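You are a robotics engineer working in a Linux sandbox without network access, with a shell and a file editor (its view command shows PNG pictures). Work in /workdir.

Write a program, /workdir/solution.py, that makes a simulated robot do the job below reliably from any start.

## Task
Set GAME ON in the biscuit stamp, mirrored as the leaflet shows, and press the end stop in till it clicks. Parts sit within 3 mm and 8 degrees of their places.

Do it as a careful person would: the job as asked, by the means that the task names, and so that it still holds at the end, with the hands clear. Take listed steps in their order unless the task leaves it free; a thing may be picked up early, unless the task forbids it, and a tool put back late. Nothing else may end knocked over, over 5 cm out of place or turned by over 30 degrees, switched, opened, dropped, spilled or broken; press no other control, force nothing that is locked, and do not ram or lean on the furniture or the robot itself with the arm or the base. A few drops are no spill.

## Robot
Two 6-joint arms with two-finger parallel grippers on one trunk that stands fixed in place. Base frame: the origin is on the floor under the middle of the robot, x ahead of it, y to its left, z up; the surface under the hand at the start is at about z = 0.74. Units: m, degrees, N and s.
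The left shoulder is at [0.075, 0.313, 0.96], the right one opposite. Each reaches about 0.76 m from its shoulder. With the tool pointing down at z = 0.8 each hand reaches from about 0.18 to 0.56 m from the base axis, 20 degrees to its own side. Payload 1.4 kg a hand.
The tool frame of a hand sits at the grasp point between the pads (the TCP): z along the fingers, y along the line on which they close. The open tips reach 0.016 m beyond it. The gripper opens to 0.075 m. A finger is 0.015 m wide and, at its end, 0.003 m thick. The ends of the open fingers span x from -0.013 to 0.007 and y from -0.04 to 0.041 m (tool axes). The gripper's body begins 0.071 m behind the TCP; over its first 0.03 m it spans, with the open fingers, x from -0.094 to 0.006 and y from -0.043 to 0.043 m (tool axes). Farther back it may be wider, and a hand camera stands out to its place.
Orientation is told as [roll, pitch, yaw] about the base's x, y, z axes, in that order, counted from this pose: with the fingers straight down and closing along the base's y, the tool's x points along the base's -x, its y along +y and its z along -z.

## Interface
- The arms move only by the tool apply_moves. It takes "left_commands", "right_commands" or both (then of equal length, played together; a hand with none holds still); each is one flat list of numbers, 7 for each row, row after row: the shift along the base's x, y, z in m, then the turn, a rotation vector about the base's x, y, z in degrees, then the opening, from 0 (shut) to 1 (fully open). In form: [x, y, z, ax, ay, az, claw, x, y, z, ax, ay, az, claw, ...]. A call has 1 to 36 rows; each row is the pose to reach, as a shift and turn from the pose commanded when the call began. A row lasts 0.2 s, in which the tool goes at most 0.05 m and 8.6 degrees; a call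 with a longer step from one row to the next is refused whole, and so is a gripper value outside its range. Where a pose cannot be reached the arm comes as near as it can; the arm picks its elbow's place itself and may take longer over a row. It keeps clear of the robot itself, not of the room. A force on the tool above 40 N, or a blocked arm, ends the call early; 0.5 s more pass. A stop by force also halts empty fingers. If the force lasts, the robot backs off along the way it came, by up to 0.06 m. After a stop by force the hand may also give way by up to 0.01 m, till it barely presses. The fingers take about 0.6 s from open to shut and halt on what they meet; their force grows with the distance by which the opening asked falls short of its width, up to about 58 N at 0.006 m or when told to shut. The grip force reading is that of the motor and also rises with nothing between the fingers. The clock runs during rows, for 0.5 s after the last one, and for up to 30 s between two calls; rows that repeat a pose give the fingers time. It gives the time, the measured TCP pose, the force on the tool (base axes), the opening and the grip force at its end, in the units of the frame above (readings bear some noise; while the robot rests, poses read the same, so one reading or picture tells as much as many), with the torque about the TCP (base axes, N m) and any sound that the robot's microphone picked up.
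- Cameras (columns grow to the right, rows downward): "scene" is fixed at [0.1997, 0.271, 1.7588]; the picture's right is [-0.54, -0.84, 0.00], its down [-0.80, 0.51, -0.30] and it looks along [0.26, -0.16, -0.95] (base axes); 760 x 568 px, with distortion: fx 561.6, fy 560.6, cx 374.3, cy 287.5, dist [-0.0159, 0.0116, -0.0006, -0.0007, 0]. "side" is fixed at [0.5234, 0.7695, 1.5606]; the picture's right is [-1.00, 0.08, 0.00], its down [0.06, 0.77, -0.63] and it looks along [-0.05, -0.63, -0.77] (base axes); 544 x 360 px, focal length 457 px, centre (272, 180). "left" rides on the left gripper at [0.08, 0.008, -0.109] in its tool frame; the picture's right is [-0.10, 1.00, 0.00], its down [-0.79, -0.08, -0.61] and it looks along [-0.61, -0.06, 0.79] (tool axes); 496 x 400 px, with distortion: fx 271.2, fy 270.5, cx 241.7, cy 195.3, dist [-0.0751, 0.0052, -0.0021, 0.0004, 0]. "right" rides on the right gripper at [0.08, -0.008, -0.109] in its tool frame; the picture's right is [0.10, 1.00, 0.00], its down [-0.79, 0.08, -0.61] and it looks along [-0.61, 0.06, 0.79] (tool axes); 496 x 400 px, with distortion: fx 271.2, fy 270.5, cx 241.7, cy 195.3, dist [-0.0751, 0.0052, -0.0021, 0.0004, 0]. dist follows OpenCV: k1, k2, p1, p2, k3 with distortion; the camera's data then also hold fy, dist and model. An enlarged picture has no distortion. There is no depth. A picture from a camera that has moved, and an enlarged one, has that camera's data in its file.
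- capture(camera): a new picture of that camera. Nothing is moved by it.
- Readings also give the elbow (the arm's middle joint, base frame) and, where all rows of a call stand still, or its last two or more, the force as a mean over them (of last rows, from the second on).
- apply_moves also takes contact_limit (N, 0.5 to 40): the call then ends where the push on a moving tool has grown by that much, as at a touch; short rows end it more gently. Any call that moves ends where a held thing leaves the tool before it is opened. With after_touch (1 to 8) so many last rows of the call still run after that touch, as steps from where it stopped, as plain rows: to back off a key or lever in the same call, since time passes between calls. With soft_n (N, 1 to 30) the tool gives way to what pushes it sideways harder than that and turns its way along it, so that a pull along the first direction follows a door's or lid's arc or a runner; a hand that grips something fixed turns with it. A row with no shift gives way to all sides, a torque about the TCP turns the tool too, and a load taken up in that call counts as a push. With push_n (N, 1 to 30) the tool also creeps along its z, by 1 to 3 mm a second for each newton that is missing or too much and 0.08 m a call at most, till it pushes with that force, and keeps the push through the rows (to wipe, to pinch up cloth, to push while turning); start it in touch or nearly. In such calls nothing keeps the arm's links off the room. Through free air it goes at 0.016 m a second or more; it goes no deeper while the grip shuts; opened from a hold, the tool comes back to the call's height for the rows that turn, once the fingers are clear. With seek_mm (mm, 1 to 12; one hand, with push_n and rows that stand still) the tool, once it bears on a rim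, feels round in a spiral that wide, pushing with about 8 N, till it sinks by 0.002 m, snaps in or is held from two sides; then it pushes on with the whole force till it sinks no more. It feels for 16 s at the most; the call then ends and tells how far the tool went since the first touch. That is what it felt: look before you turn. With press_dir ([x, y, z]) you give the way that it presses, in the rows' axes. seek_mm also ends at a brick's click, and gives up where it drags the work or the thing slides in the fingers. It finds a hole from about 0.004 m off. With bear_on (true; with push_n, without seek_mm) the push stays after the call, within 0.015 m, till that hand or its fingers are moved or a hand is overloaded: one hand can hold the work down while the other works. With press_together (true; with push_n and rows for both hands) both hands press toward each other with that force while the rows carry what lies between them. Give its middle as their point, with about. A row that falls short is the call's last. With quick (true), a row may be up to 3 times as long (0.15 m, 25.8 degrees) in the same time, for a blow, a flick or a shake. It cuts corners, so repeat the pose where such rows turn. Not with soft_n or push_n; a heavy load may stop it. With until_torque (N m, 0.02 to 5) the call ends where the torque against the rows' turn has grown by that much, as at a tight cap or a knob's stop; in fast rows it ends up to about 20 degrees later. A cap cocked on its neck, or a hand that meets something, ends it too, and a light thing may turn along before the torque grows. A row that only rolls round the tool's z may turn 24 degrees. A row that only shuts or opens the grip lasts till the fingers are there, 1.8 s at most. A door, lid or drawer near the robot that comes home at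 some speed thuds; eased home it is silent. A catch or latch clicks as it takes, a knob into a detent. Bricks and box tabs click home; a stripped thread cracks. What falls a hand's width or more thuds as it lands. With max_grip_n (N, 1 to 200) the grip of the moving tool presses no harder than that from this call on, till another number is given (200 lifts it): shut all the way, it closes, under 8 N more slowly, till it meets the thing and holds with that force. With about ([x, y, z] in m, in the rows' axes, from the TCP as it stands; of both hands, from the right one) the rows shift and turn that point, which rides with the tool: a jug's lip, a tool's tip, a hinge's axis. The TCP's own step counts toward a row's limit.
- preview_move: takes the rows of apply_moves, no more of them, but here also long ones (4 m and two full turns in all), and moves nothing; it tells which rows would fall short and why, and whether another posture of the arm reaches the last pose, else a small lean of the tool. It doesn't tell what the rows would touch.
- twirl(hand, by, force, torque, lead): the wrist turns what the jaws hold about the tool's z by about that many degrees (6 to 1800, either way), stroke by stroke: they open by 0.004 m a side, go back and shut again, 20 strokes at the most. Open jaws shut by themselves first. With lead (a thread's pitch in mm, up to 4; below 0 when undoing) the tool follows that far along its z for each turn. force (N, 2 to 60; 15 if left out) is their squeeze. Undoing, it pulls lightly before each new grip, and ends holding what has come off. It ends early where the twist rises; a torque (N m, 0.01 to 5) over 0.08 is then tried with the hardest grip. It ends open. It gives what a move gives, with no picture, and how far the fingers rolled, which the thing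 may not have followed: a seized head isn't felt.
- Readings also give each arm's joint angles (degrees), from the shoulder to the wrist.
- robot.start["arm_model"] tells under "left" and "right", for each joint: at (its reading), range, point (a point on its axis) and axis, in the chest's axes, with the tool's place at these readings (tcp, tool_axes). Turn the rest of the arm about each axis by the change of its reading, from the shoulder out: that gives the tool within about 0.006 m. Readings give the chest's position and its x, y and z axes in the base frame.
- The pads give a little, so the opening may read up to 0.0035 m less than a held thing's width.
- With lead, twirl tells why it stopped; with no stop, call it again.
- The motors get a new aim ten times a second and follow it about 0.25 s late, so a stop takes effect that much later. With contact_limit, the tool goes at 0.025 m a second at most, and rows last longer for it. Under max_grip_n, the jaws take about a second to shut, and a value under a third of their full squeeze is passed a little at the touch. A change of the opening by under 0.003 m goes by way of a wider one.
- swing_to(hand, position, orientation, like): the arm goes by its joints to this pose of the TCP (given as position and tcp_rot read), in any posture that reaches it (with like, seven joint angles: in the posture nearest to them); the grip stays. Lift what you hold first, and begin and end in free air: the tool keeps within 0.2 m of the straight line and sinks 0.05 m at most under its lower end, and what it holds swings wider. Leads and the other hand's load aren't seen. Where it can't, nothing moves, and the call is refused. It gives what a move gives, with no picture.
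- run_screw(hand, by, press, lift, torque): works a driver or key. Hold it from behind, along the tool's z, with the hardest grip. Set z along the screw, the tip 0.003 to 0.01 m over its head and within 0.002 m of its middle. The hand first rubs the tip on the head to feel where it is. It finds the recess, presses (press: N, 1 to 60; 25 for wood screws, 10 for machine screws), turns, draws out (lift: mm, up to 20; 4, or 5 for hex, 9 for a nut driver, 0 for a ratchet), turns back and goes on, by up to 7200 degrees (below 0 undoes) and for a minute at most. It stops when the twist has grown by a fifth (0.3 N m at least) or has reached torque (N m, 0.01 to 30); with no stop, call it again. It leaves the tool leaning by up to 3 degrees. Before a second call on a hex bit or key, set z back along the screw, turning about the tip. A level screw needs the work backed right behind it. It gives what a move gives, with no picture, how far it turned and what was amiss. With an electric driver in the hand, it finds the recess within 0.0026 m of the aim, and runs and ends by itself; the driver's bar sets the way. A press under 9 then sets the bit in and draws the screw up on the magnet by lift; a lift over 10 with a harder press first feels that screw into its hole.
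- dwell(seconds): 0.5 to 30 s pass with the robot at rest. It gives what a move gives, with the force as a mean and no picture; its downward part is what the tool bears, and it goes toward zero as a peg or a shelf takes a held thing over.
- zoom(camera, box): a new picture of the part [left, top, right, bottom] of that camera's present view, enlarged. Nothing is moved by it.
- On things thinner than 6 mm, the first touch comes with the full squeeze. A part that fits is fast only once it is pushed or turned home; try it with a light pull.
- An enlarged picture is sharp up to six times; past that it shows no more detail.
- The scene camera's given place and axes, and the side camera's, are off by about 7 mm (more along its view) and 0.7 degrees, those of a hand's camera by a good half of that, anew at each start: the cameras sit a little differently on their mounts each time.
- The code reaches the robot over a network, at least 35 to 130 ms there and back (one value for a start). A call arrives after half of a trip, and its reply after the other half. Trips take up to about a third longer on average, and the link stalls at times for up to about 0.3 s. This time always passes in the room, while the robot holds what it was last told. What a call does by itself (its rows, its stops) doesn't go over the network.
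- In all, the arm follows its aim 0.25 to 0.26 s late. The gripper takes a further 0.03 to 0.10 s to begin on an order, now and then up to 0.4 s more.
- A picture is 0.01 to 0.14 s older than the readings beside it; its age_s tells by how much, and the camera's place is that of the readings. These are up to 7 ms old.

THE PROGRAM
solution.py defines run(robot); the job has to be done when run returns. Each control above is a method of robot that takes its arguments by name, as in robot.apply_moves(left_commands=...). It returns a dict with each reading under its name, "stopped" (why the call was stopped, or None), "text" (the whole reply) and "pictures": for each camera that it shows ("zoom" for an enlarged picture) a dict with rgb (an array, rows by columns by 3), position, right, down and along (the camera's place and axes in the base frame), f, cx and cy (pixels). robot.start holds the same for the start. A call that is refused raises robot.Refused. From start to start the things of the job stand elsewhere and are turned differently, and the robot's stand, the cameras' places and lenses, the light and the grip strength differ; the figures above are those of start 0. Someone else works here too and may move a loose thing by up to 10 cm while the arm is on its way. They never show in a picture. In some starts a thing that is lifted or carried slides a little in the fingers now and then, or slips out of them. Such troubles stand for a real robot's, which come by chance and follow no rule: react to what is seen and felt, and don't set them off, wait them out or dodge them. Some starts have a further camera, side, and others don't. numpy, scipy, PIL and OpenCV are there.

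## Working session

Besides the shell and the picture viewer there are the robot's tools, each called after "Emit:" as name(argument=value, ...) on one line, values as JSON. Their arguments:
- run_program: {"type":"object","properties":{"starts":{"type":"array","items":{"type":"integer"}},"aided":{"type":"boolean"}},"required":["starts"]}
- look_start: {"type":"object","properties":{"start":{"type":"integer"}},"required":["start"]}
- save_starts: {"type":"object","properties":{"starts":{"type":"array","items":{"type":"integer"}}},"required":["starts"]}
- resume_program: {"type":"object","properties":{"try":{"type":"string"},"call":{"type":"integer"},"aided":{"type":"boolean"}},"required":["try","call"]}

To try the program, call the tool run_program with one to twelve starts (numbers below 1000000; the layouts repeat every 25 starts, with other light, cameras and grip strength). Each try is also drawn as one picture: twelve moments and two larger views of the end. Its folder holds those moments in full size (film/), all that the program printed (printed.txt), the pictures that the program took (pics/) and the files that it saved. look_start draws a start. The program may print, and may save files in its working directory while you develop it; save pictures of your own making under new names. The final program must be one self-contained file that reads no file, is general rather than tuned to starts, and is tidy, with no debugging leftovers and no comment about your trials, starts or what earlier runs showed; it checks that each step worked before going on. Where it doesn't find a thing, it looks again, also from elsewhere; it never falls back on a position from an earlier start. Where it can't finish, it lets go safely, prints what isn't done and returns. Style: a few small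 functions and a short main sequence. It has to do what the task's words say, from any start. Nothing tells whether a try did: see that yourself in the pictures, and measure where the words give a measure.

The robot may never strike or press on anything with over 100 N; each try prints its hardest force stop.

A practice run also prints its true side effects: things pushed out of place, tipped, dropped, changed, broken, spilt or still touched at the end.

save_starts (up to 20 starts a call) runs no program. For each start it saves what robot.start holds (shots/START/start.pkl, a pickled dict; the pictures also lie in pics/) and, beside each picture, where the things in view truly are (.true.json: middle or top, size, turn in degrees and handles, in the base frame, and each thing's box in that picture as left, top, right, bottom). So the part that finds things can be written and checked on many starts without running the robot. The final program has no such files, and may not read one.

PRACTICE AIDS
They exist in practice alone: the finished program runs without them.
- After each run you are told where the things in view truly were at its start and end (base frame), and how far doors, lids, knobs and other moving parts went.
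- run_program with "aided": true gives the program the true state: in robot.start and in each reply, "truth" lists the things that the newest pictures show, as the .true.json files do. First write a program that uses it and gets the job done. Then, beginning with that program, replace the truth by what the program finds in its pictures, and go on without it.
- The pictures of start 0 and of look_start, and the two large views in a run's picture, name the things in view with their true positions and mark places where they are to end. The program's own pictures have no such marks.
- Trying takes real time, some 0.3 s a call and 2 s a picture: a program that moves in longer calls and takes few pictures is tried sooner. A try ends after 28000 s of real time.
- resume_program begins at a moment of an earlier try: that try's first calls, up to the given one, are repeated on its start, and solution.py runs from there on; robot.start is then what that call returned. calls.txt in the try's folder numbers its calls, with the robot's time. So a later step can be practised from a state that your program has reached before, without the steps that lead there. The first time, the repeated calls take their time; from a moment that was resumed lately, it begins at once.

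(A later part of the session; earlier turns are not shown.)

```bash
cd /workdir && sed -n 1,400p solution.py
```

```text
import itertools
import re

import cv2
import numpy as np
from scipy.linalg import eigvalsh
from scipy.spatial import ConvexHull

MM, DEG = 0.001, np.pi / 180
X, Y, Z = np.eye(3)
DOWN = np.diag([-1.0, 1.0, -1.0])


def turn(vector):
    return cv2.Rodrigues(np.asarray(vector, float))[0]


def turn_vector(R):
    return cv2.Rodrigues(np.ascontiguousarray(R))[0].ravel()


def pose(R=np.eye(3), p=(0, 0, 0)):
    T = np.eye(4)
    T[:3, :3], T[:3, 3] = R, p
    return T


def inv(T):
    return pose(T[:3, :3].T, -T[:3, :3].T @ T[:3, 3])


def apply(T, points):
    return np.asarray(points) @ T[:3, :3].T + T[:3, 3]


def moved(T, step):
    """T shifted by step[:3] and turned about its own origin by step[3:], in base axes."""
    return pose(turn(step[3:]) @ T[:3, :3], T[:3, 3] + step[:3])


def raised(T, height):
    return pose(T[:3, :3], T[:3, 3] + height * Z)


def difference(goal, T):
    return np.r_[goal[:3, 3] - T[:3, 3], turn_vector(goal[:3, :3] @ T[:3, :3].T)]


def norm(v):
    return float(np.linalg.norm(v))


def first(option):
    return option[0]


class Setback(Exception):
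    """A step did not work as meant."""


class Arm:
    """One arm: its kinematics, and moves that allow for the friction in its joints."""
    SHOULDER, UPPER, FORE = np.array([0.02, 0, 0.96]), np.array([0, 0, 0.264]), np.array([0.245, 0, 0.06])
    WRIST, TOOL = np.array([0, 0, -0.074]), np.array([-0.0439, 0, -0.1663])
    LOW = np.array([-100, -60, -60, -172, -80, -112]) * DEG
    HIGH = np.array([100, 112, 80, -7, 80, 112]) * DEG
    REST = np.array([25, -28, 48, -20, 0, 90]) * DEG
    SCATTER = np.array([0.08, 0.12, 0.2, 0.12, 0.1, 0.12]) * DEG
    STIFFNESS = np.array([80, 80, 80, 12, 12, 12])
    SPAN = 0.075

    def __init__(self, robot, hand):
        self.robot, self.hand = robot, hand
        self.side = 1 if hand == "left" else -1
        self.base = np.array([0.06, 0.3 * self.side, 0])
        self.band = np.array([[0.38, 1.15, 0.65, 0.7, 0.6, 0.58], [0.38, 1.55, 1.0, 0.7, 0.6, 0.58]]) * DEG
        self.opening, self.halted, self.heard = 1.0, False, set()
        self.read(robot.start)
        self.aim = self.q.copy()
        self.way = np.zeros(6)

    def frames(self, q):
        R, p, axes, points = np.eye(3), self.base, [], []
        links = (self.SHOULDER, self.UPPER, self.FORE, self.WRIST, 0 * Z, self.TOOL)
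        for angle, axis, link in zip(q, (Z, Y, Y, Y, X, Z), links):
            axes.append(R @ axis)
            points.append(p)
            R = R @ turn(axis * angle)
            p = p + R @ link
        return pose(R @ DOWN, p), np.array(axes), np.array(points)

    def forward(self, q):
        return self.frames(q)[0]

    def angles(self, T):
        """The joint angles for a tool pose, whatever their limits. The arm stretches toward one too far off."""
        R = T[:3, :3] @ DOWN
        wrist = T[:3, 3] - R @ self.TOOL - self.base
        heading = np.arctan2(wrist[1], wrist[0])
        back = turn(-heading * Z)
        R = back @ R
        pitch = np.arctan2(R[0, 2], R[2, 2])
        reach = back @ wrist - turn(pitch * Y) @ self.WRIST - self.SHOULDER
        a, b, c = norm(self.UPPER), norm(self.FORE), norm(reach)
        bend = np.arccos(np.clip((c * c - a * a - b * b) / (2 * a * b), -1, np.cos(12 * DEG)))
        shoulder = np.arctan2(reach[0], reach[2]) - np.arctan2(b * np.sin(bend), a + b * np.cos(bend))
        elbow = bend - np.arctan2(self.FORE[0], self.FORE[2])
        return np.array([heading, shoulder, elbow, pitch - shoulder - elbow,
                         -np.arcsin(np.clip(R[1, 2], -1, 1)), np.arctan2(R[1, 0], R[1, 1])])

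    def inverse(self, T, margin=0.0):
        """The joint angles for a tool pose, or None if it is out of reach."""
        q = self.angles(T)
        return q if np.all(q > self.LOW + margin) and np.all(q < self.HIGH - margin) else None

    def nearest(self, T):
        """A pose within reach that comes near to T."""
        return self.forward(np.clip(self.angles(T), self.LOW - 3.5 * DEG, self.HIGH + 3.5 * DEG))

    def read(self, reply):
        get = lambda name: reply[f"{self.hand}_{name}"]
        roll, pitch, yaw = np.array(get("tcp_rot")) * DEG
        self.T = pose(turn(yaw * Z) @ turn(pitch * Y) @ turn(roll * X) @ DOWN, get("position"))
        q = (np.delete(get("joint angles"), 2) - [0, 0, 90, 90, 90, 0]) * DEG
        self.q = q * [-self.side, 1, 1, 1, self.side, self.side]
        self.T = pose(self.forward(self.q)[:3, :3], self.T[:3, 3])
        self.gap, self.force = get("finger_gap"), np.array(get("contact_force"))
        self.heard |= set(re.findall(r"\w+", str(reply.get("heard", ""))))
        self.reply = reply

    def send(self, aims, opening=None, **options):
        """Plays joint aims, one for each row."""
        self.opening = self.opening if opening is None else opening
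        for row in range(0, len(aims), 36):
            begin, part = self.forward(self.aim), aims[row:row + 36]
            steps = [difference(self.forward(q), begin) for q in part]
            rows = [float(v) for s in steps for v in (*s[:3], *s[3:] / DEG, self.opening)]
            self.read(self.robot.apply_moves(**{f"{self.hand}_commands": rows}, **options))
            self.aim = part[-1].copy()
            if self.reply["stopped"] or "out of reach" in self.reply["text"]:
                self.aim, self.way, self.halted = self.q.copy(), np.zeros(6), True
                raise Setback(f"the {self.hand} arm stopped: {self.reply['stopped'] or 'a pose is out of reach'}")

    def load(self, q):
        """How much each joint's friction band has grown: the shoulder's does with the reach."""
        return np.array([1, 0.25 + 2 * norm((self.frames(q)[2][3] - self.base)[:2]), 1, 1, 1, 1])

    def between(self, begin, end):
        """The aims from one to the next, in steps short enough for a row."""
        step = difference(self.forward(end), self.forward(begin))
        rows = max(norm(step[:3]) / 0.035, norm(step[3:]) / (7 * DEG), np.abs(end - begin).sum() / (9 * DEG))
        return list(np.linspace(begin, end, int(rows) + 2)[1:])

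    def follow(self, path, lead=0.85, opening=None, rest=2):
        """Goes through joint positions, with each aim ahead by its joint's friction band.
        Before a joint turns back its play is taken up, or the others would run ahead of it."""
        at, aims = self.q, [self.aim]
        slack, way = self.aim - self.q, self.way.copy()
        for q in path:
            going = np.abs(q - at) > 0.02 * DEG
            sign = np.sign(q - at)
            band = np.where(sign > 0, self.band[0], self.band[1]) * self.load(q) * lead
            onward = (sign == way) & (slack * sign > 0.5 * band) & (slack * sign < 2 * band)
            slack = np.where(going & ~onward, sign * band, slack)
            way = np.where(going, sign, way)
            if min(np.abs(at + slack - aims[-1]).max(), np.abs(q - at).max()) > 1 * DEG:
                aims += self.between(aims[-1], at + slack)
            aims += self.between(aims[-1], q + slack)
            at = q
        self.send(aims[1:] + aims[-1:] * rest, opening)
        self.way = way

    def learn(self, before):
        travel, slack = self.q - before, (self.aim - self.q) / self.load(self.q)
        for j in np.flatnonzero((np.abs(travel) > 0.25 * DEG) & (np.sign(travel) == self.way)):
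            band = self.band[0 if travel[j] > 0 else 1]
            band[j] += 0.35 * np.clip(slack[j] * self.way[j] - band[j], -0.5 * DEG, 0.5 * DEG)

    def correction(self, error, weights, point):
        """The joint step that best removes a weighted error at a point, leaving joints at rest where that is surer."""
        _, axes, joints = self.frames(self.q)
        J = np.vstack([np.cross(axes, point - joints).T, axes.T]) * weights[:, None]
        best = (error @ error, np.zeros(6))
        for chosen in itertools.product((False, True), repeat=6):
            chosen, step = np.array(chosen), np.zeros(6)
            if chosen.any():
                step[chosen] = np.linalg.lstsq(J[:, chosen], error, rcond=None)[0]
                scatter = np.where(np.sign(step) == self.way, 1, 1.7) * self.SCATTER * chosen
                cost = norm(error - J @ step) ** 2 + np.sum((J * scatter) ** 2)
                best = min(best, (cost, step), key=first)
        return best[1]

    def settle(self, goal, across, height, angle, tries, about=np.eye(4)):
        """Works the tool toward a pose, till a point that rides with it is within these bounds."""
        weights = 1 / np.array([across, across, height, angle, angle, angle])
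        for _ in range(tries):
            error = difference(goal @ about, self.T @ about) * weights
            before, step = self.q.copy(), self.correction(error, weights, (self.T @ about)[:3, 3])
            if max(norm(error[:2]), abs(error[2]), norm(error[3:])) < 1 or not step.any():
                return
            self.follow([self.q + step])
            self.learn(before)

    def line(self, *goals, stride=0.02, **options):
        """Takes the TCP along straight lines through these poses."""
        path, before = [], self.q.copy()
        for goal in goals:
            begin, end = path[-1] if path else before, self.inverse(goal, -4 * DEG)
            if end is None:
                raise Setback("a pose is out of reach")
            at = self.forward(begin)[:3, 3] if path else self.T[:3, 3]
            count = int(max(norm(goal[:3, 3] - at) / stride, np.abs(end - begin).max() / (6 * DEG))) + 1
            for share in np.arange(1, count + 1) / count:
                between = begin + share * (end - begin)
                q = self.inverse(pose(self.forward(between)[:3, :3], at + share * (goal[:3, 3] - at)), -4 * DEG)
                path.append(between if q is None else q)
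        self.follow(path, **options)
        self.learn(before)

    def lift(self, height, stride=0.015, **options):
        """Goes straight up, or as nearly so as the joints allow."""
        self.line(self.nearest(raised(self.T, height)), stride=stride, **options)

    def travel(self, goal, **options):
        """Goes to a pose through free air. Far ahead, where the leaflet stands, it goes straight in and out."""
        ways = [self.nearest(pose(T[:3, :3], (0.57, *T[1:3, 3]))) for T in (self.T, goal) if T[0, 3] > 0.63]
        self.line(*ways, goal, **options)

    def grip(self, gap, **options):
        self.send([self.aim] * 2, gap / self.SPAN, **options)

    def release(self):
        """Takes back any push that is left in the joints, then opens wider than a tile's foot."""
        eased = self.q + np.clip(self.aim - self.q, -0.5 * self.band[1], 0.5 * self.band[0])
        self.send(np.linspace(self.aim, eased, 4)[1:])
        self.way = np.zeros(6)
        self.grip(max(self.gap, 0.022) + 0.013)

    def bear(self, force):
        """Bears straight down with the fingertips, each joint's aim ahead by its share of the load, and eases off."""
        T, axes, joints = self.frames(self.q)
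        levers = np.cross(axes, apply(T, 0.016 * Z) - joints) @ -Z
        aim = self.q + levers * force / self.STIFFNESS + np.tanh(levers / 0.1) * self.band[0] * self.load(self.q)
        aims = np.linspace(self.aim, aim, 11)
        self.send([*aims[1:], aim, aim])
        self.send(aims[::-2])
        self.way = np.zeros(6)

    def swing(self, position):
        """Goes to a pose with the fingers straight down, after which the aim is known."""
        self.read(self.robot.swing_to(hand=self.hand, position=list(position), orientation=[0, 0, 0]))
        self.aim, self.way, self.halted = self.inverse(pose(DOWN, position)), np.zeros(6), False
        self.send([self.aim] * 2)

    def rise(self):
        """Goes up clear of the things on the table. After a halt it then makes sure of its aim."""
        for _ in range(3):
            if self.T[2, 3] < 0.815:
                self.lift(0.83 - self.T[2, 3])
        if self.halted:
            self.swing((0.3, 0.27 * self.side, 0.89))

    def park(self):
        """Draws back, out of the cameras' way. A hand that holds something stays over the table."""
        rest = self.forward(self.REST * [self.side, 1, 1, 1, 1, self.side])
        if self.opening == 0 and self.gap > 0.012:
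            rest = pose(DOWN, (0.3, 0.32 * self.side, 0.835))
        if norm(difference(rest, self.T)[:3]) > 0.03:
            self.rise()
            self.travel(rest, stride=0.03, rest=0)


# ---------------------------------------------------------------- shapes (in mm)

class Part:
    """A convex piece of one paint."""

    def __init__(self, corners, paint):
        hull = ConvexHull(np.array(corners, float) * MM)
        self.corners, self.paint = hull.points[hull.vertices], paint
        self.planes = np.unique(hull.equations.round(7), axis=0)
        edges = [hull.points[np.delete(facet, k)] for i, facet in enumerate(hull.simplices)
                 for k, other in enumerate(hull.neighbors[i])
                 if other > i and hull.equations[i, :3] @ hull.equations[other, :3] < 0.99]
        counts = [int(norm(b - a) / (2 * MM if norm(b - a) > 0.05 else 0.8 * MM)) for a, b in edges]
        self.marks = np.array([(a + (b - a) * (i + 0.5) / count, (b - a) / norm(b - a))
                               for (a, b), count in zip(edges, counts) for i in range(count)])

    def hit(self, origin, rays):
        """Distances along the rays to this piece (inf at a miss) and the way it faces there."""
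        slope = self.planes[:, :3] @ rays.T + 1e-12
        reach = -(self.planes[:, :3] @ origin + self.planes[:, 3])[:, None] / slope
        entry = np.where(slope < 0, reach, -np.inf)
        near, far = entry.max(0), np.where(slope > 0, reach, np.inf).min(0)
        return np.where((near <= far) & (near > 0), near, np.inf), self.planes[entry.argmax(0), :3]


def box(xs, ys, zs, paint, bevel=0.0):
    corners = np.array(list(itertools.product(xs, ys, zs)), float)
    inward = np.sign(corners.mean(0) - corners) * bevel
    return Part(np.vstack([corners + inward * (1 - axis) for axis in (X, Y, Z)]), paint)


def prism(outline, span, axis, paint):
    return Part([np.insert(np.array(corner, float), axis, end) for corner in outline for end in span], paint)


GLYPHS = {"N": "10001 11001 11001 10101 10011 10011 10001", "O": "01110 10001 10001 10001 10001 10001 01110",
          "E": "11111 10000 10000 11110 10000 10000 11111", "M": "10001 11011 10101 10101 10001 10001 10001",
          "A": "01110 10001 10001 11111 10001 10001 10001", "G": "01110 10001 10000 10111 10001 10001 01111"}


def tile_shape(name):
    """A tile or the end stop; a letter is mirrored, with its head toward y."""
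    if name == "stop":
        return [box((-12, 12), (-15, 15), (0, 7), name, 1), box((-12, 12), (-8.9, 8.9), (5, 18), name, 1)]
    foot = [(a * x, b * y) for a in (-1, 1) for b in (-1, 1) for x, y in ((10, 13.8), (8.8, 15))]
    parts = [prism(foot, (0, 2.6), 2, name), box((-10, 10), (-11, 11), (2.6, 18), name, 0.5)]
    for row, dots in enumerate(GLYPHS.get(name, "").split()):
        for run in re.finditer("1+", dots):
            parts.append(box((2.5 - np.array(run.span())) * 3, (np.array([3.5, 2.5]) - row) * 2.71, (18, 21), "letter"))
    return parts


def stamp_shape():
    """The stamp, with its bay toward x."""
    parts = [box((-100, 100), (-26, 26), (0, 14), "wood", 1.5), box((-89, 89), (-20.65, 20.65), (14, 17), "white"),
             prism([(84, 17), (89, 17), (89, 24.4), (85.8, 24.4), (84, 22.6)], (-20.65, 20.65), 1, "white")]
    for s in (-1, 1):
        bay_wall = np.array([(15.7, 17), (20.65, 17), (20.65, 24.4), (17.5, 24.4), (15.7, 22.6)]) * (s, 1)
        lip = np.array([(-84, 15.7), (57.8, 15.7), (57.8, 13.05), (53.8, 11.55), (-84, 11.55)]) * (1, s)
        parts += [box((-84, 57.8), (s * 15.7, s * 20.65), (17, 24.4), "white"),
                  prism(bay_wall, (57.8, 84), 0, "white"), prism(lip, (21.5, 24.4), 2, "white")]
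    return parts + [box((-89, -84), (-20.65, 20.65), (17, 32), "white")]


TIP = np.array([(6, 0, 16), (6, 2.3, 16), (6, 2.9, 15.4), (-4.7, 0, 16), (-4.7, 2.3, 16),
                (6, 0, -4), (6, 6.3, -4), (-25.3, 0, -4), (-25.3, 2, -4)])
SHANK = np.vstack([TIP[5:], [(6, 0, -50), (6, 24, -50), (-66, 0, -50), (-66, 6, -50)]])


def finger_shape(gap, pieces=(TIP, SHANK)):
    return [Part((piece + gap / MM / 2 * Y) * (1, s, 1), "finger") for piece in pieces for s in (-1, 1)]


ORDER = ("N", "O", "blank", "E", "M", "A", "G", "stop")
LEAFLET = Part([(x, s * y, z) for x, y, z in ((0, 210, 0), (148, 210, 265), (193, 170, 0)) for s in (-1, 1)], "white")
RIM = box((-13, 13), (-16, 16), (0, 7.5), "wood")
SHAPES = {name: tile_shape(name) for name in ORDER} | {"stamp": stamp_shape(), "leaflet": [LEAFLET]}


# ---------------------------------------------------------------- pictures

HUES = {name: np.reshape(pale_and_deep, (2, 2)) for name, pale_and_deep in {
    "N": (0.2, -0.33, 0.42, -0.68), "O": (-0.3, -0.27, -0.65, -0.5), "E": (-0.38, 0.47, -0.85, 0.95),
    "M": (0.5, -0.18, 0.88, -0.38), "A": (0.53, 0.55, 0.74, 1.6), "G": (0.8, 0.13, 1.4, 0.3),
    "stop": (0.16, 0.88, 0.23, 1.7), "teal": (-0.8, 0.04, -1.05, 0.05), "wood": (0.35, 0.4, 0.4, 0.5),
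    "table": (0.18, 0.39, 0.21, 0.45), "white": (0.02, 0.09, 0.03, 0.1)}.items()}
UNLIT = {"white": np.array([(0.02, 0.09), (0.08, 0.25)]), "wood": np.array([(0.18, 0.21), (0.4, 0.5)])}
DARK = ("blank", "finger")


def hue(rgb):
    """The ratios of red to green and of green to blue, for colours measured against the table's brightness."""
    logs = np.log(np.maximum(rgb, 0) + 0.04)
    return logs[..., :2] - logs[..., 1:]


def ramp(value, low, high):
    return np.clip((value - low) / (high - low), 0, 1)


def fill(image, pixels, value):
    cv2.fillConvexPoly(image, cv2.convexHull((pixels * 16).astype(np.int32)), value, shift=4)


class View:
    """A picture without distortion, scaled to the table's brightness, and the place of its camera."""

    def __init__(self, picture, T=None, wide=None):
        rgb, self.f, self.centre = picture["rgb"], picture["f"], np.array([picture["cx"], picture["cy"]]) - 0.5
        axes = np.array([picture[key] for key in ("right", "down", "along")]).T
        self.T = pose(turn(turn_vector(axes)), picture["position"]) if T is None else T
        if "dist" in picture:
            lens = lambda fy: np.array([[self.f, 0, self.centre[0]], [0, fy, self.centre[1]], [0, 0, 1]])
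            rgb = cv2.undistort(rgb, lens(picture["fy"]), np.array(picture["dist"], float), None, lens(self.f))
        self.rgb = cv2.GaussianBlur(rgb.astype(np.float32), (0, 0), 0.6)
        self.cast, self.light = (wide.cast, wide.light) if wide else self.first_tone()
        sample = self.rgb[::4, ::4].reshape(-1, 3)
        tints = hue(sample / max(np.percentile(sample, 70), 1)) - HUES["table"][0]
        table = np.linalg.norm(tints - self.cast, axis=1) < 0.15
        if table.mean() > 0.1:
            self.cast, self.light = np.median(tints[table], axis=0), np.median(sample[table].mean(1))
        self.rgb /= np.float32(self.light)

    def first_tone(self):
        """A first guess at the colour cast and the light, from the warmer colours where the table lies."""
        rgb = np.vstack([*self.sample(self.project(GRID[::3, ::3])), *self.rgb[::40, ::40]])
        light = max(np.nanpercentile(rgb, 70), 1)
        return np.nanpercentile(hue(rgb / light), 70, axis=0) - HUES["table"][0], light
```

```bash
cd /workdir && sed -n 400,900p solution.py
```

```text
        return np.nanpercentile(hue(rgb / light), 70, axis=0) - HUES["table"][0], light

    def project(self, points):
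        p = apply(inv(self.T), points)
        return self.centre + self.f * p[..., :2] / np.maximum(p[..., 2:], 0.02)

    def rays(self, pixels):
        flat = (np.asarray(pixels) - self.centre) / self.f
        return np.concatenate([flat, np.ones_like(flat[..., :1])], -1) @ self.T[:3, :3].T

    def on_level(self, points, height):
        """Where these points seem to lie on a level plane."""
        eye = self.T[:3, 3]
        return eye + (points - eye) * (height - eye[2]) / np.minimum(points[..., 2:] - eye[2], -MM)

    def sample(self, pixels, hidden=()):
        """The colours at these pixels; nan outside the picture and behind the hidden shapes."""
        rgb, pixels = self.rgb.copy() if hidden else self.rgb, pixels.astype(np.float32)
        for part, T in placed(hidden):
            fill(rgb, self.project(apply(T, part.corners)), (np.nan,) * 3)
        return cv2.remap(rgb, pixels[..., 0], pixels[..., 1], cv2.INTER_LINEAR, borderValue=(np.nan,) * 3)

    def likeness(self, rgb, paint, lit=True):
        """From 0 to 1, how much these colours look like a paint. Unlit white takes some of the table's tint."""
        shade, tint = rgb.mean(-1), hue(rgb) - self.cast
        if paint in DARK:
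            return np.nan_to_num(ramp(shade, 0.68, 0.36) * ramp(np.linalg.norm(tint - (0.05, 0.1), axis=-1), 0.5, 0.35))
        paint = "white" if paint == "letter" else paint
        away = {}
        for name, (pale, deep) in (HUES if lit else HUES | UNLIT).items():
            depth = np.clip((tint - pale) @ (deep - pale) / norm(deep - pale) ** 2, 0, 1)
            away[name] = np.linalg.norm(tint - pale - depth[..., None] * (deep - pale), axis=-1)
        lead = away.pop(paint) - np.min(list(away.values()), axis=0)
        bright = ramp(shade, 0.45, 0.7) if paint == "white" and lit else 1
        return np.nan_to_num(ramp(lead, 0.08, -0.08) * bright)


# ---------------------------------------------------------------- fitting shapes to pictures

def placed(shapes):
    return [(part, T) for parts, T in shapes for part in parts]


def corners_of(parts):
    return np.vstack([part.corners for part in parts])


def search(view, parts, T, radius, yaws, grain, riders=(), hidden=()):
    """The best match near T of a shape and of what rides on it, by painted areas as seen on a level plane."""
    pieces = [(part.paint, apply(at, part.corners)) for part, at in placed([(parts, pose()), *riders])]
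    corners = apply(T, corners_of(parts))
    middle = (corners.min(0) + corners.max(0)) / 2
    size, level = np.linalg.norm((corners - middle)[:, :2], axis=1).max(), middle[2] + 0.2 * np.ptp(corners[:, 2])
    slant = norm((view.T[:3, 3] - middle)[:2]) / (view.T[2, 3] - level)
    if T[:3, 2] @ (view.T[:3, 3] - middle) < 0:
        pieces.reverse()
    half, slack = int((size + 0.006 + 0.016 * min(abs(slant), 3)) / grain), int(radius / grain)
    steps = np.arange(-half - slack, half + slack + 1) * grain
    grid = np.stack([*np.meshgrid(middle[0] + steps, middle[1] + steps), np.full((len(steps),) * 2, level)], -1)
    rgb = view.sample(view.project(grid), hidden)
    paints = list(dict.fromkeys(paint for paint, _ in pieces))
    masks = [view.likeness(rgb, paint).astype(np.float32) for paint in paints]
    weights = np.array([1 if any(part.paint == paint for part in parts) else 0.5 for paint in paints])
    shown = np.isfinite(rgb[..., 0]).astype(np.float32)

    def mean_over(mask, area):
        total = lambda image: cv2.matchTemplate(image, area.astype(np.float32), cv2.TM_CCORR)
        return total(mask) / np.maximum(area.sum() if shown.all() else total(shown), 0.4 * area.sum() + 1)

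    best = (-np.inf, T)
    for yaw in yaws:
        turned = pose(turn(yaw * Z), middle) @ pose(p=-middle) @ T
        drawn, scores = np.zeros((2 * half + 1,) * 2, np.uint8), []
        for paint, points in pieces:
            outline = (view.on_level(apply(turned, points), level) - middle)[:, :2] / grain + half
            fill(drawn, outline, paints.index(paint) + 1)
        for k, mask in enumerate(masks):
            inside = drawn == k + 1
            near = cv2.distanceTransform((~inside).astype(np.uint8), cv2.DIST_L2, 3) * grain < 0.002 + 0.06 * size
            outside = (drawn > 0 if paints[k] == "letter" else near) & ~inside
            scores.append(mean_over(mask, inside) - mean_over(mask, outside))
        areas = np.bincount(drawn.ravel(), minlength=len(masks) + 1)[1:]
        score = np.average(scores, axis=0, weights=weights * np.minimum(areas * (grain / 0.008) ** 2, 1) + 1e-6)
        _, top, _, at = cv2.minMaxLoc(score.astype(np.float32))
        if top > best[0]:
            best = (top, moved(turned, np.r_[(np.array(at) - slack) * grain, 0, 0, 0, 0]))
    return best


def first_hits(view, pieces, pixels):
    """For each pixel: how far off the first piece is, which one it is (-1 for none), and the way it faces."""
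    rays, count = view.rays(pixels), len(pixels)
    ranges, which, faces = np.full(count, 9.0), np.full(count, -1), np.zeros((count, 3))
    for k, (part, T) in enumerate(pieces):
        outline = view.project(apply(T, part.corners))
        near = np.flatnonzero(np.all((pixels > outline.min(0) - 1) & (pixels < outline.max(0) + 1), axis=1))
        distance, facing = part.hit(apply(inv(T), view.T[:3, 3]), rays[near] @ T[:3, :3])
        closer = distance < ranges[near]
        ranges[near[closer]], which[near[closer]], faces[near[closer]] = distance[closer], k, facing[closer]
    return ranges, which, faces


def shading(view, parts, T):
    """From 0 to 1, how well a shape's faces account for the light and dark within its outline."""
    outline = view.project(apply(T, corners_of(parts)))
    pixels = np.stack(np.meshgrid(*np.linspace(outline.min(0), outline.max(0), 50).T), -1)
    _, which, faces = first_hits(view, placed([(parts, T)]), pixels.reshape(-1, 2))
    inside = cv2.erode((which >= 0).reshape(50, 50).astype(np.uint8), np.ones((5, 5)), borderValue=0).ravel() > 0
    logs = np.log(np.nan_to_num(view.sample(pixels)).reshape(-1, 3) + 0.04)
    labels = which + faces @ (0.1, 0.2, 0.4)
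    spread = lambda chosen: np.abs(logs[chosen] - np.median(logs[chosen], axis=0)).sum() + 1e-9
    return 1 - sum(spread(inside & (labels == label)) for label in set(labels[inside])) / spread(inside)


def visible_edges(view, parts, T, others):
    """Points on the visible edges of a shape's main paint, the ways out across them, and which ones are inner edges.
    A tile's top shows no colour when it is seen at a glancing angle."""
    main = next(part.paint for part in parts if part.paint != "wood")
    points, along = np.vstack([part.marks for part in parts if part.paint != "wood"]).transpose(1, 0, 2)
    pixels = view.project(apply(T, points))
    across = (view.project(apply(T, points + along * MM)) - pixels)[:, ::-1] * (1, -1)
    across /= np.linalg.norm(across, axis=1)[:, None] + 1e-9
    depth = apply(inv(view.T) @ T, points)[:, 2]
    aside = across * (0.03 * MM * view.f / depth)[:, None]
    probes = np.vstack([pixels - aside, pixels + aside, pixels])
    ranges, which, faces = first_hits(view, placed([(parts, T), *others]), probes)
    ranges, which, up = (values.reshape(3, -1) for values in (ranges, which, faces[:, 2]))
    hidden = (which >= len(parts)) & ((ranges < depth + 1 * MM) | (main == "white"))
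    inside = np.all((pixels > 3) & (pixels < np.array(view.rgb.shape[1::-1]) - 4), axis=1) & (depth > 0.03)
    seen = inside & (ranges[2] > depth - 0.02 * MM) & ~hidden[0] & ~hidden[1]
    painted = np.isin(which[:2], [k for k, part in enumerate(parts) if part.paint == main])
    if main == "white":
        (a, b), jump = painted, np.abs(ranges[0] - ranges[1]) > 2 * MM
        top_a = np.where(jump, ranges[0] < ranges[1], up[0] > up[1])
        inner = a & b & (jump | (np.abs(up[0] - up[1]) > 0.5)) & (np.where(top_a, up[0], up[1]) > 0.99)
        flip = np.where(inner, ~top_a, b)
    else:
        eye = apply(inv(T), view.T[:3, 3])
        a, b = painted & ~((up[:2] > 0.3) & (eye[2] - points[:, 2] < 0.33 * norm(eye)))
        inner, flip = (a != b) & painted.all(0), b
    keep = seen & ((a != b) | inner)
    return points[keep], np.where(flip[:, None], -across, across)[keep], inner[keep], main


def edge_offsets(view, pixels, across, inner, paint, reach):
    """How far across each point the picture's edge lies, in pixels, and how clear it is."""
    steps = np.arange(-reach - 3, reach + 4)
    sideways = across[:, ::-1] * (1, -1)
    lines = pixels[:, None] + steps[:, None] * across[:, None]
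    rgb = sum(view.sample(lines + k * sideways[:, None]) for k in (-1, 0, 1)) / 3
    like, shade = view.likeness(rgb, paint), np.nan_to_num(rgb.mean(2))
    change = np.nan_to_num(rgb[:, 2:-4] - rgb[:, 4:-2])
    if paint in DARK:
        gate = ramp(like[:, :-6], 0, 0.6) * ramp(shade[:, 6:] / (shade[:, :-6] + 0.02), 1.1, 1.5)
        gate *= np.maximum(ramp(shade[:, 6:], 0.34, 0.46), inner[:, None])
    elif paint == "white":
        either = view.likeness(rgb, paint, lit=False)
        gate = np.where(inner[:, None], like[:, :-6] * either[:, 6:] * (change.sum(2) > 0),
                        np.clip(either[:, :-6] - either[:, 6:] * ramp(shade[:, 6:], 0.3, 0.45), 0, 1))
    else:
        gate = np.clip(like[:, :-6] - like[:, 6:] * ~inner[:, None], 0, 1)
    strength = np.linalg.norm(change, axis=2)
    peak = np.zeros_like(gate, bool)
    peak[:, 1:-1] = (strength[:, 1:-1] >= strength[:, :-2]) & (strength[:, 1:-1] > strength[:, 2:])
    contrast = np.minimum(strength / (0.2 + 0.8 * shade[:, 3:-3]), 0.5)
    score = peak * gate * contrast * np.exp(-0.7 * (steps[3:-3] / reach) ** 2)
    k, every = np.clip(score.argmax(1), 1, 2 * reach - 1), np.arange(len(pixels))
    left, middle, right = (strength[every, k + i] for i in (-1, 0, 1))
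    fraction = np.clip(0.5 * (right - left) / np.maximum(2 * middle - left - right, 1e-6), -0.5, 0.5)
    return k - reach + fraction, ramp(score[every, k], 0.04, 0.15)


def fit(view, parts, T, doubt, others=(), reaches=(3, 2, 1.2, 0.8, 0.6), prior=None):
    """Refines a pose by the shape's edges; doubt is its spread beforehand, reaches are how far to look, in mm.
    Gives the share of the edges met, taken for the direction in which it is worst, and the pose."""
    prior = T if prior is None else prior
    known = np.diag(1 / np.square(doubt)) if np.ndim(doubt) == 1 else np.linalg.inv(doubt)
    for reach in reaches:
        points, across, inner, paint = visible_edges(view, parts, T, others)
        if len(points) < 12:
            return 0.0, prior
        scale = view.f / np.median(apply(inv(view.T) @ T, points)[:, 2]) * MM
        begin = view.project(apply(T, points))
        offset, clear = edge_offsets(view, begin, across, inner, paint, max(3, int(round(reach * scale))))
        clear *= ~inner | (reach < 2.5)
        measure = lambda at: np.sum((view.project(apply(at, points)) - begin) * across, axis=1)
        J = np.stack([measure(moved(T, step * 1e-5)) / 1e-5 for step in np.eye(6)], 1)
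        floor = max(0.4, 0.12 * scale)
        for width in np.geomspace(max(reach * scale, 2 * floor), max(0.25 * reach * scale, floor), 6):
            miss = offset - measure(T)
            weight = clear / (1 + (miss / width) ** 2) ** 2 / (4 * floor) ** 2
            information = known + J.T @ (J * weight[:, None])
            T = moved(T, np.linalg.solve(information, J.T @ (weight * miss) + known @ difference(prior, T)))
    met = (np.abs(offset - measure(T)) < 3 * floor) & (clear > 0.2)
    ways = J[:, :2] / (np.linalg.norm(J[:, :2], axis=1)[:, None] + 1e-9) * np.where(inner, 0.4, 1)[:, None]
    shares = eigvalsh(ways.T @ (ways * met[:, None]) + 4 * met.mean() * np.eye(2), ways.T @ ways + 4 * np.eye(2))
    return shares[0], T


# ---------------------------------------------------------------- finding the parts

TABLE, FLOOR, WALL = 0.74, 0.017, 0.0244
GRID = np.stack([*np.meshgrid(np.arange(0.24, 0.78, 0.002), np.arange(-0.54, 0.54, 0.002))], -1)
GRID = np.dstack([GRID, np.full(GRID.shape[:2], TABLE + 0.014)])
CUBE = np.array(list(itertools.product((-1, 1), repeat=3)))
FIXED_DOUBT = np.array([0.02, 0.02, 0.02, 0.7 * DEG, 0.7 * DEG, 10 * DEG])
FALLEN_DOUBT = np.array([0.02, 0.02, 0.003, 5 * DEG, 5 * DEG, 10 * DEG])
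LOOKOUT_DOUBT = np.array([0.04, 0.04, 0.03, 2.5 * DEG, 2.5 * DEG, 10 * DEG])
FIRST_DOUBT = np.array([0.01, 0.01, 0.01, 2.5 * DEG, 2.5 * DEG, 6 * DEG])
NEXT_DOUBT = np.array([0.004, 0.004, 0.0025, 0.8 * DEG, 0.8 * DEG, 2 * DEG])
SYMMETRIC = ("N", "O", "blank", "stop")


def slot(name):
    """Where a part ends up along the stamp."""
    return 0.071 if name == "stop" else -0.074 + 0.02 * ORDER.index(name)


def in_stamp(stamp, x, height=0.0):
    return stamp @ pose(p=(x, 0, FLOOR + height))


def in_channel(stamp, name, x):
    """The pose of a part that stands in the channel; the stop rides a little high till it is pressed."""
    return in_stamp(stamp, x, 0.002 * (name == "stop"))


def rested(name, spot, R):
    """The pose of a tile that is turned over by R and lies on a spot."""
    lowest = (corners_of(SHAPES[name]) @ R[2]).min()
    return spot @ pose(R, (*-0.01 * R[:2, 2], -lowest))


def over_channel(stamp, T):
    x, y, _ = apply(inv(stamp), T[:3, 3])
    return abs(x) < 0.092 and abs(y) < 0.022


def at_lips(stamp, T):
    """Whether a part is at the stretch of the channel that can be entered only through the bay."""
    return over_channel(stamp, T) and apply(inv(stamp), T[:3, 3])[0] < 0.064


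def in_bay(name, stamp, T):
    """Whether a part stands on the bay's floor, the right way round."""
    at = inv(stamp) @ T
    along = abs(at[0, 0]) if name in SYMMETRIC else at[0, 0]
    return np.all(np.abs(at[:3, 3] - (0.071, 0, FLOOR)) < (0.007, 0.0035, 0.0045)) and min(along, at[2, 2]) > 0.985


class Camera:
    """A fixed camera, or one that rides on an arm."""

    def __init__(self, robot, name, arm=None):
        self.robot, self.name, self.arm = robot, name, arm
        self.wide = View(robot.start["pictures"][name])
        self.mount = inv(arm.T) @ self.wide.T if arm else None

    def place(self):
        return self.arm.T @ self.mount if self.arm else self.wide.T

    def capture(self):
        self.wide = View(self.robot.capture(camera=self.name)["pictures"][self.name], self.place(), self.wide)
        return self.wide

    def zoom(self, points):
        """An enlarged picture that holds these points."""
        self.wide.T, size = self.place(), np.array(self.wide.rgb.shape[1::-1])
        pixels = np.clip(self.wide.project(points), 0, size)
        half = size * np.clip(np.max(np.ptp(pixels, axis=0) / size) / 2, 1 / 12, 0.5)
        centre = np.clip((pixels.min(0) + pixels.max(0)) / 2, half, size - half)
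        reply = self.robot.zoom(camera=self.name, box=[int(round(v)) for v in (*centre - half, *centre + half)])
        return View(reply["pictures"]["zoom"], self.place(), self.wide)

    def level(self, stamp):
        """Shifts a fixed camera along its view till the stamp stands on the table, and gives the stamp's pose."""
        along = self.wide.T[:3, 2]
        step = np.r_[along * (TABLE - stamp[2, 3]) / along[2] * (self.arm is None), 0, 0, 0]
        self.wide.T = moved(self.wide.T, step)
        return moved(stamp, step)

    def calibrate(self):
        """Corrects where a hand's camera sits, by the open fingertips in its picture."""
        tips, shanks = finger_shape(Arm.SPAN, [TIP]), finger_shape(Arm.SPAN, [SHANK])
        view = self.zoom(apply(self.arm.T, CUBE * (0.01, 0.05, 0.015)))
        view.T, T, share = self.mount, np.eye(4), 0
        for reaches in ((9, 7, 5, 4, 3), (3, 2, 1.2), (0.8, 0.6, 0.6)):
            share, T = fit(view, tips, T, np.repeat([0.005, 0.4 * DEG], 3), [(shanks, T)], reaches, np.eye(4))
        if share > 0.52:
            self.mount = inv(T) @ self.mount
        return share > 0.52


def blobs(view, paint, least, leaflet):
    """Places on the table where a patch of a paint stands out by at least so much, the clearest first.
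    The pictures in the leaflet are left out."""
    mask = view.likeness(view.sample(view.project(GRID), [(SHAPES["leaflet"], leaflet)]), paint).astype(np.float32)
    strength = cv2.GaussianBlur(mask, (0, 0), 4) - 1.3 * cv2.blur(mask, (35, 35))
    peaks = (strength == cv2.dilate(strength, np.ones((15, 15)))) & (strength > least)
    return GRID[peaks][np.argsort(-strength[peaks])] - 0.014 * Z


def loaded(stamp, tiles):
    """The shapes of the tiles in the stamp; tiles tells where along it each one stands."""
    return [(SHAPES[name], in_channel(stamp, name, x)) for name, x in tiles.items()]


def track_stamp(view, guess, radius, yaws, doubt, tiles, hidden=()):
    """The best fit of the stamp within a radius and some turns of a guess."""
    def refine(T, *stages):
        prior = T
        for reaches in stages:
            share, T = fit(view, SHAPES["stamp"], T, doubt, [*loaded(T, tiles), *hidden], reaches, prior)
        return share - min(0.02 * (difference(T, guess)[2] / doubt[2]) ** 2, 0.2), T

    best = refine(guess, (3, 2, 1.2, 0.8, 0.6))
    if best[0] < 0.8:
        riders = [([box((-10, 10), (-11, 11), (7, 19), name)], in_stamp(pose(), x)) for name, x in tiles.items()]
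        _, T = search(view, SHAPES["stamp"], guess, radius, yaws, 1.5 * MM, riders, hidden)
        for x in (0, -7, 7, -14, 14):
            if best[0] < 0.77:
                best = max(best, refine(T @ pose(p=x * MM * X), (7, 5, 4, 3), (2, 1.2, 0.8, 0.6)), key=first)
    return best


def bay_ahead(view, stamp):
    """How much more the lips over an empty channel break off toward x than at the other end."""
    xs = np.arange(-76, 77, 2) * MM
    lips = np.array([[(x, y, WALL) for x in xs] for y in (-0.0135, 0.0135)])
    shade = np.nan_to_num(view.sample(view.project(apply(stamp, lips))).mean(-1))
    change = np.minimum(np.abs(shade / (np.median(shade, axis=1)[:, None] + 1e-6) - 1), 1)
    return change[:, xs > 0.06].mean() - change[:, xs < -0.06].mean()


def find_stamp(camera, before, tiles):
    """The stamp's pose, or None. Its ends are told apart by the bay, and later by how it lay before."""
    def look(guess, ends):
        view = camera.zoom(apply(guess, CUBE * (0.11, 0.036, 0.02) + 0.018 * Z))
        starts = [pose(turn((np.arctan2(guess[1, 0], guess[0, 0]) + end) * Z), guess[:3, 3]) for end in ends]
        fits = [track_stamp(view, start, 0.012, np.arange(-6, 7, 1.5) * DEG, FIXED_DOUBT, tiles) for start in starts]
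        fits = [(share, T) for share, T in fits if before is not None or bay_ahead(view, T) > 0.1]
        return max(fits, key=first, default=(0, None))

    share, T = (0, None) if before is None else look(before, [0])
    if share < 0.7:
        middle = pose(p=(0.46, 0, TABLE))
        _, guess = search(camera.wide, SHAPES["stamp"], middle, 0.27, np.arange(0, 180, 5) * DEG, 2.5 * MM)
        ends = [0, np.pi] if before is None else [np.pi * (guess[:3, 0] @ before[:3, 0] < 0)]
        share, T = max((share, T), look(guess, ends), key=first)
    return camera.level(T) if share > 0.5 else None


def find_leaflet(view):
    """The pose of the leaflet's foot edge, with x toward its back."""
    T = pose(p=(0.65, 0, TABLE))
    for radius, yaw, grain in ((0.2, 4, 6), (0.04, 1.5, 3), (0.012, 0.5, 2)):
        _, T = search(view, SHAPES["leaflet"], T, radius, np.arange(-3, 4) * yaw * DEG, grain * MM)
    return T


def match_tile(view, name, guess, doubt, others, known=False):
    """How well a tile lying near a guess matches a view, and its pose. A known turn is favoured."""
    def match(T, radius, yaw, *starts):
        score, T = search(view, SHAPES[name], T, radius, (yaw + np.arange(-8, 9, 4)) * DEG, 0.6 * MM)
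        share, T = max((fit(view, SHAPES[name], start, doubt, others) for start in (T, *starts)), key=first)
        return score + share, T

    score, T = match(guess, 0.012, 0, *(guess @ pose(p=x * MM * X) for x in (-3, 0, 3))) if known else (0, guess)
    if score > 1.2:
        return score + 0.4, T
    _, found = search(view, SHAPES[name], guess, 0.012, np.arange(0, 360, 7.5) * DEG, 0.6 * MM)
    yaws = range(0, 180 if name in SYMMETRIC and guess[2, 2] > 0.9 else 360, 90)
    return max([(score + 0.4, T)] + [match(found, 0.006, yaw) for yaw in yaws], key=first)


def match_fallen(view, name, place, upright, stamp, others):
    """The best match of a tile that has fallen over near a place, or onto the stamp.
    It counts for less where the upright pose accounts better for the shading."""
    turns = [turn(90 * DEG * Y), turn((119 if name == "stop" else 105) * DEG * X), turn(np.pi * Y)]
    spot = pose(p=standing_on(view, place, stamp[2, 3] + WALL))
    if over_channel(stamp, spot):
        guesses = [rested(name, spot, R) for R in (np.eye(3), *turns)]
    else:
        guesses = [rested(name, pose(p=place), R) for R in turns]
    matches = [match_tile(view, name, guess, FALLEN_DOUBT, others) for guess in guesses]
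    lack = lambda T: max(shading(view, SHAPES[name], upright) - shading(view, SHAPES[name], T), 0)
    return max(((score - 0.15 - 0.7 * lack(T), T) for score, T in matches), key=first)


def standing_on(view, place, height):
    """Where a tile that seems to stand at a place is, if it really stands at this height."""
    return view.on_level(place + 0.014 * Z, height + 0.014) - 0.014 * Z


def guess_tile(view, place, stamp, put_in):
    """A first guess at the pose of a tile seen at a place: on the table, in the channel or on top of it."""
    inside, on_top = (pose(stamp[:3, :3], standing_on(view, place, stamp[2, 3] + height)) for height in (FLOOR, WALL))
    if not over_channel(stamp, inside):
        return pose(p=place)
    return on_top if at_lips(stamp, inside) and not put_in else inside


def find_tile(camera, name, stamp, leaflet, tiles, last):
    """A tile's pose, on the table or in the stamp, or None. It is looked for first where it was left."""
    others = [(SHAPES["stamp"], stamp), *loaded(stamp, {other: x for other, x in tiles.items() if other != name})]
    places = blobs(camera.wide, name, 0.015, leaflet)[:6]
    guesses = [guess_tile(camera.wide, place, stamp, name in tiles) for place in places]
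    if last is not None and last[2, 2] > 0.9:
        guesses = [last] + [guess for guess in guesses if norm((guess - last)[:2, 3]) > 0.008]
    best, looks = (0.9, None), []
    for guess in guesses:
        inside = over_channel(stamp, guess)
        doubt = LOOKOUT_DOUBT if camera.arm else FIXED_DOUBT * (1, 1, 0.05 if inside else 0.2, 1, 1, 1)
        view = camera.zoom(apply(guess, CUBE * 0.03))
        match = match_tile(view, name, guess, doubt, others, guess is last or inside and name in tiles)
        best = max(best, match, key=first)
        looks.append((view, standing_on(view, guess[:3, 3], TABLE), match[1]))
        if best[0] > 1.3:
            looks = looks[-1:] * bool(best[0] < 1.6)
            break
    for view, place, upright in looks:
        match = match_fallen(view, name, place, upright, stamp, others)
        best = max(best, match, key=first)
    return best[1]


def track_held(view, name, tool, T, others, settled):
    """The share of a held tile's edges that are met, and its pose: T, unless it has clearly slid or turned."""
    axes = np.kron(np.eye(2), tool[:3, :3])
    doubt = lambda slide, spin: axes @ np.diag(np.square([slide, 0.3 * MM, slide, 0.4 * DEG, spin, 0.4 * DEG])) @ axes.T
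    share, near = fit(view, SHAPES[name], T, doubt(0.1 * MM, 0.2 * DEG) if settled else doubt(1 * MM, 1 * DEG), others,
                      (0.6,) if settled else (3, 2, 1.2, 0.8, 0.6))
    best = (share + 0.15, share, T if settled else near)
    for spin, spread in ((0, 0.5), (0, 5), (-8, 5), (8, 5)) if share < 0.6 else ():
        start = moved(T, np.r_[0, 0, 0, spin * DEG * tool[:3, 1]])
        share, far = fit(view, SHAPES[name], start, doubt(3 * MM, spread * DEG), others, (7, 5, 4, 3, 2, 1.2, 0.8, 0.6))
        unlikely = norm(difference(far, T) / np.repeat([14 * MM, 16 * DEG], 3)) ** 2
        best = max(best, (share * (share > 0.55) - unlikely, share, far), key=first)
    return best[1:]


# ---------------------------------------------------------------- choosing grasps

HOVER, LIFTED, TRUNK = 0.055, 0.0108, 0.162
FINGER_POINTS = np.vstack([TIP] + [TIP[[0, 1, 3, 4]] * (1 - k) + TIP[5:] * k for k in (0.2, 0.4, 0.7)]
                          + [SHANK[:4] * (1 - k) + SHANK[4:] * k for k in (0.2, 0.5)]) * MM
LATTICE = np.array(list(itertools.product((-1, 0, 1), repeat=3)))
BODY_POINTS = np.vstack([LATTICE * (13, 20, 13) @ turn(37 * DEG * Y) + (87, 0, -118),
                         LATTICE * (52, 46, 15) + (-44, 0, -84),
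                         LATTICE * (52, 55, 25) + (-44, 0, -126)]) * MM


def hand_points(gap):
    finger = FINGER_POINTS + gap / 2 * Y
    return np.vstack([finger, finger * (1, -1, 1), BODY_POINTS])


def stamp_blocks(stamp, count):
    """The stamp with so many tiles in it, as blocks: a pose, half sizes, a height and a rounding."""
    row = in_stamp(stamp, -0.084 + 0.01 * count)
    return [(stamp, (0.089, 0.021), WALL, 0), (stamp, (0.1, 0.026), 0.014, 0),
            (in_stamp(stamp, -0.0865), (0.0025, 0.021), 0.015, 0),
            (row, (0.01 * count, 0.011), 0.021 if count else 0, 0)]


def loose_blocks(view, stamp, leaflet, tile):
    """The other tiles on the table, as round blocks."""
    def apart(place):
        return norm(place[:2] - tile[:2, 3]) > 0.02 and np.any(np.abs(apply(inv(stamp), place)[:2]) > (0.115, 0.042))

    return [(pose(p=place), (0, 0), 0.025, 0.017) for paint in (*ORDER, "teal", "wood")
            for place in list(filter(apart, blobs(view, paint, 0.1, leaflet)))[:3]]


def clearance(points, blocks):
    least = points[:, 2].min() - TABLE
    for T, half, height, rounding in blocks:
        p = apply(inv(T), points)
        beside = np.linalg.norm(np.maximum(np.abs(p[:, :2]) - half, 0), axis=1) - rounding
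        least = min(least, np.maximum(beside, p[:, 2] - height).min())
    return least


def strain(arm, T, gap, blocks, leaflet, shift):
    """How awkward a tool pose is, by tilt, joint limits and nearness to things; inf where it won't do."""
    joints = [arm.inverse(moved(T, np.r_[shift + height * Z, 0, 0, 0]), 2 * DEG) for height in (0, HOVER)]
    if joints[0] is None or joints[1] is None or T[1, 3] * arm.side < -0.17:
        return np.inf
    room = np.minimum(joints - arm.LOW, arm.HIGH - joints).min(0)
    farther = pose(T[:3, :3], T[:3, 3] + shift + 0.03 * (T[:3, 3] - arm.base) * (1, 1, 0) + HOVER * Z)
    points = apply(T, hand_points(gap))
    free = clearance(points, [block for block in blocks if norm(block[0][:3, 3] - T[:3, 3]) < 0.3])
    ahead = -(apply(inv(leaflet), points) @ LEAFLET.planes[:, :3].T + LEAFLET.planes[:, 3]).max(1).min()
    aside = np.abs(points[:, 1]).max() - max(0.45, abs(T[1, 3]) + 0.06)
    behind = TRUNK - points[:, 0].min() - shift[0]
    if free < 0.0015 or ahead > 0.035 or behind > 0:
        return np.inf
    tilt = np.arccos(min(-T[2, 2], 1))
    return ((tilt / (30 * DEG)) ** 2 + 5 * ramp(tilt, 33 * DEG, 50 * DEG) + 3 * np.sum(ramp(room, 25 * DEG, 0) ** 2)
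            + ramp(free, 0.008, 0) ** 2 + 16 * ramp(ahead, -0.03, 0.035) + 5 * ramp(aside, 0, 0.04)
            + 5 * ramp(behind, -0.035, 0) + 2 * (arm.inverse(farther) is None))
```

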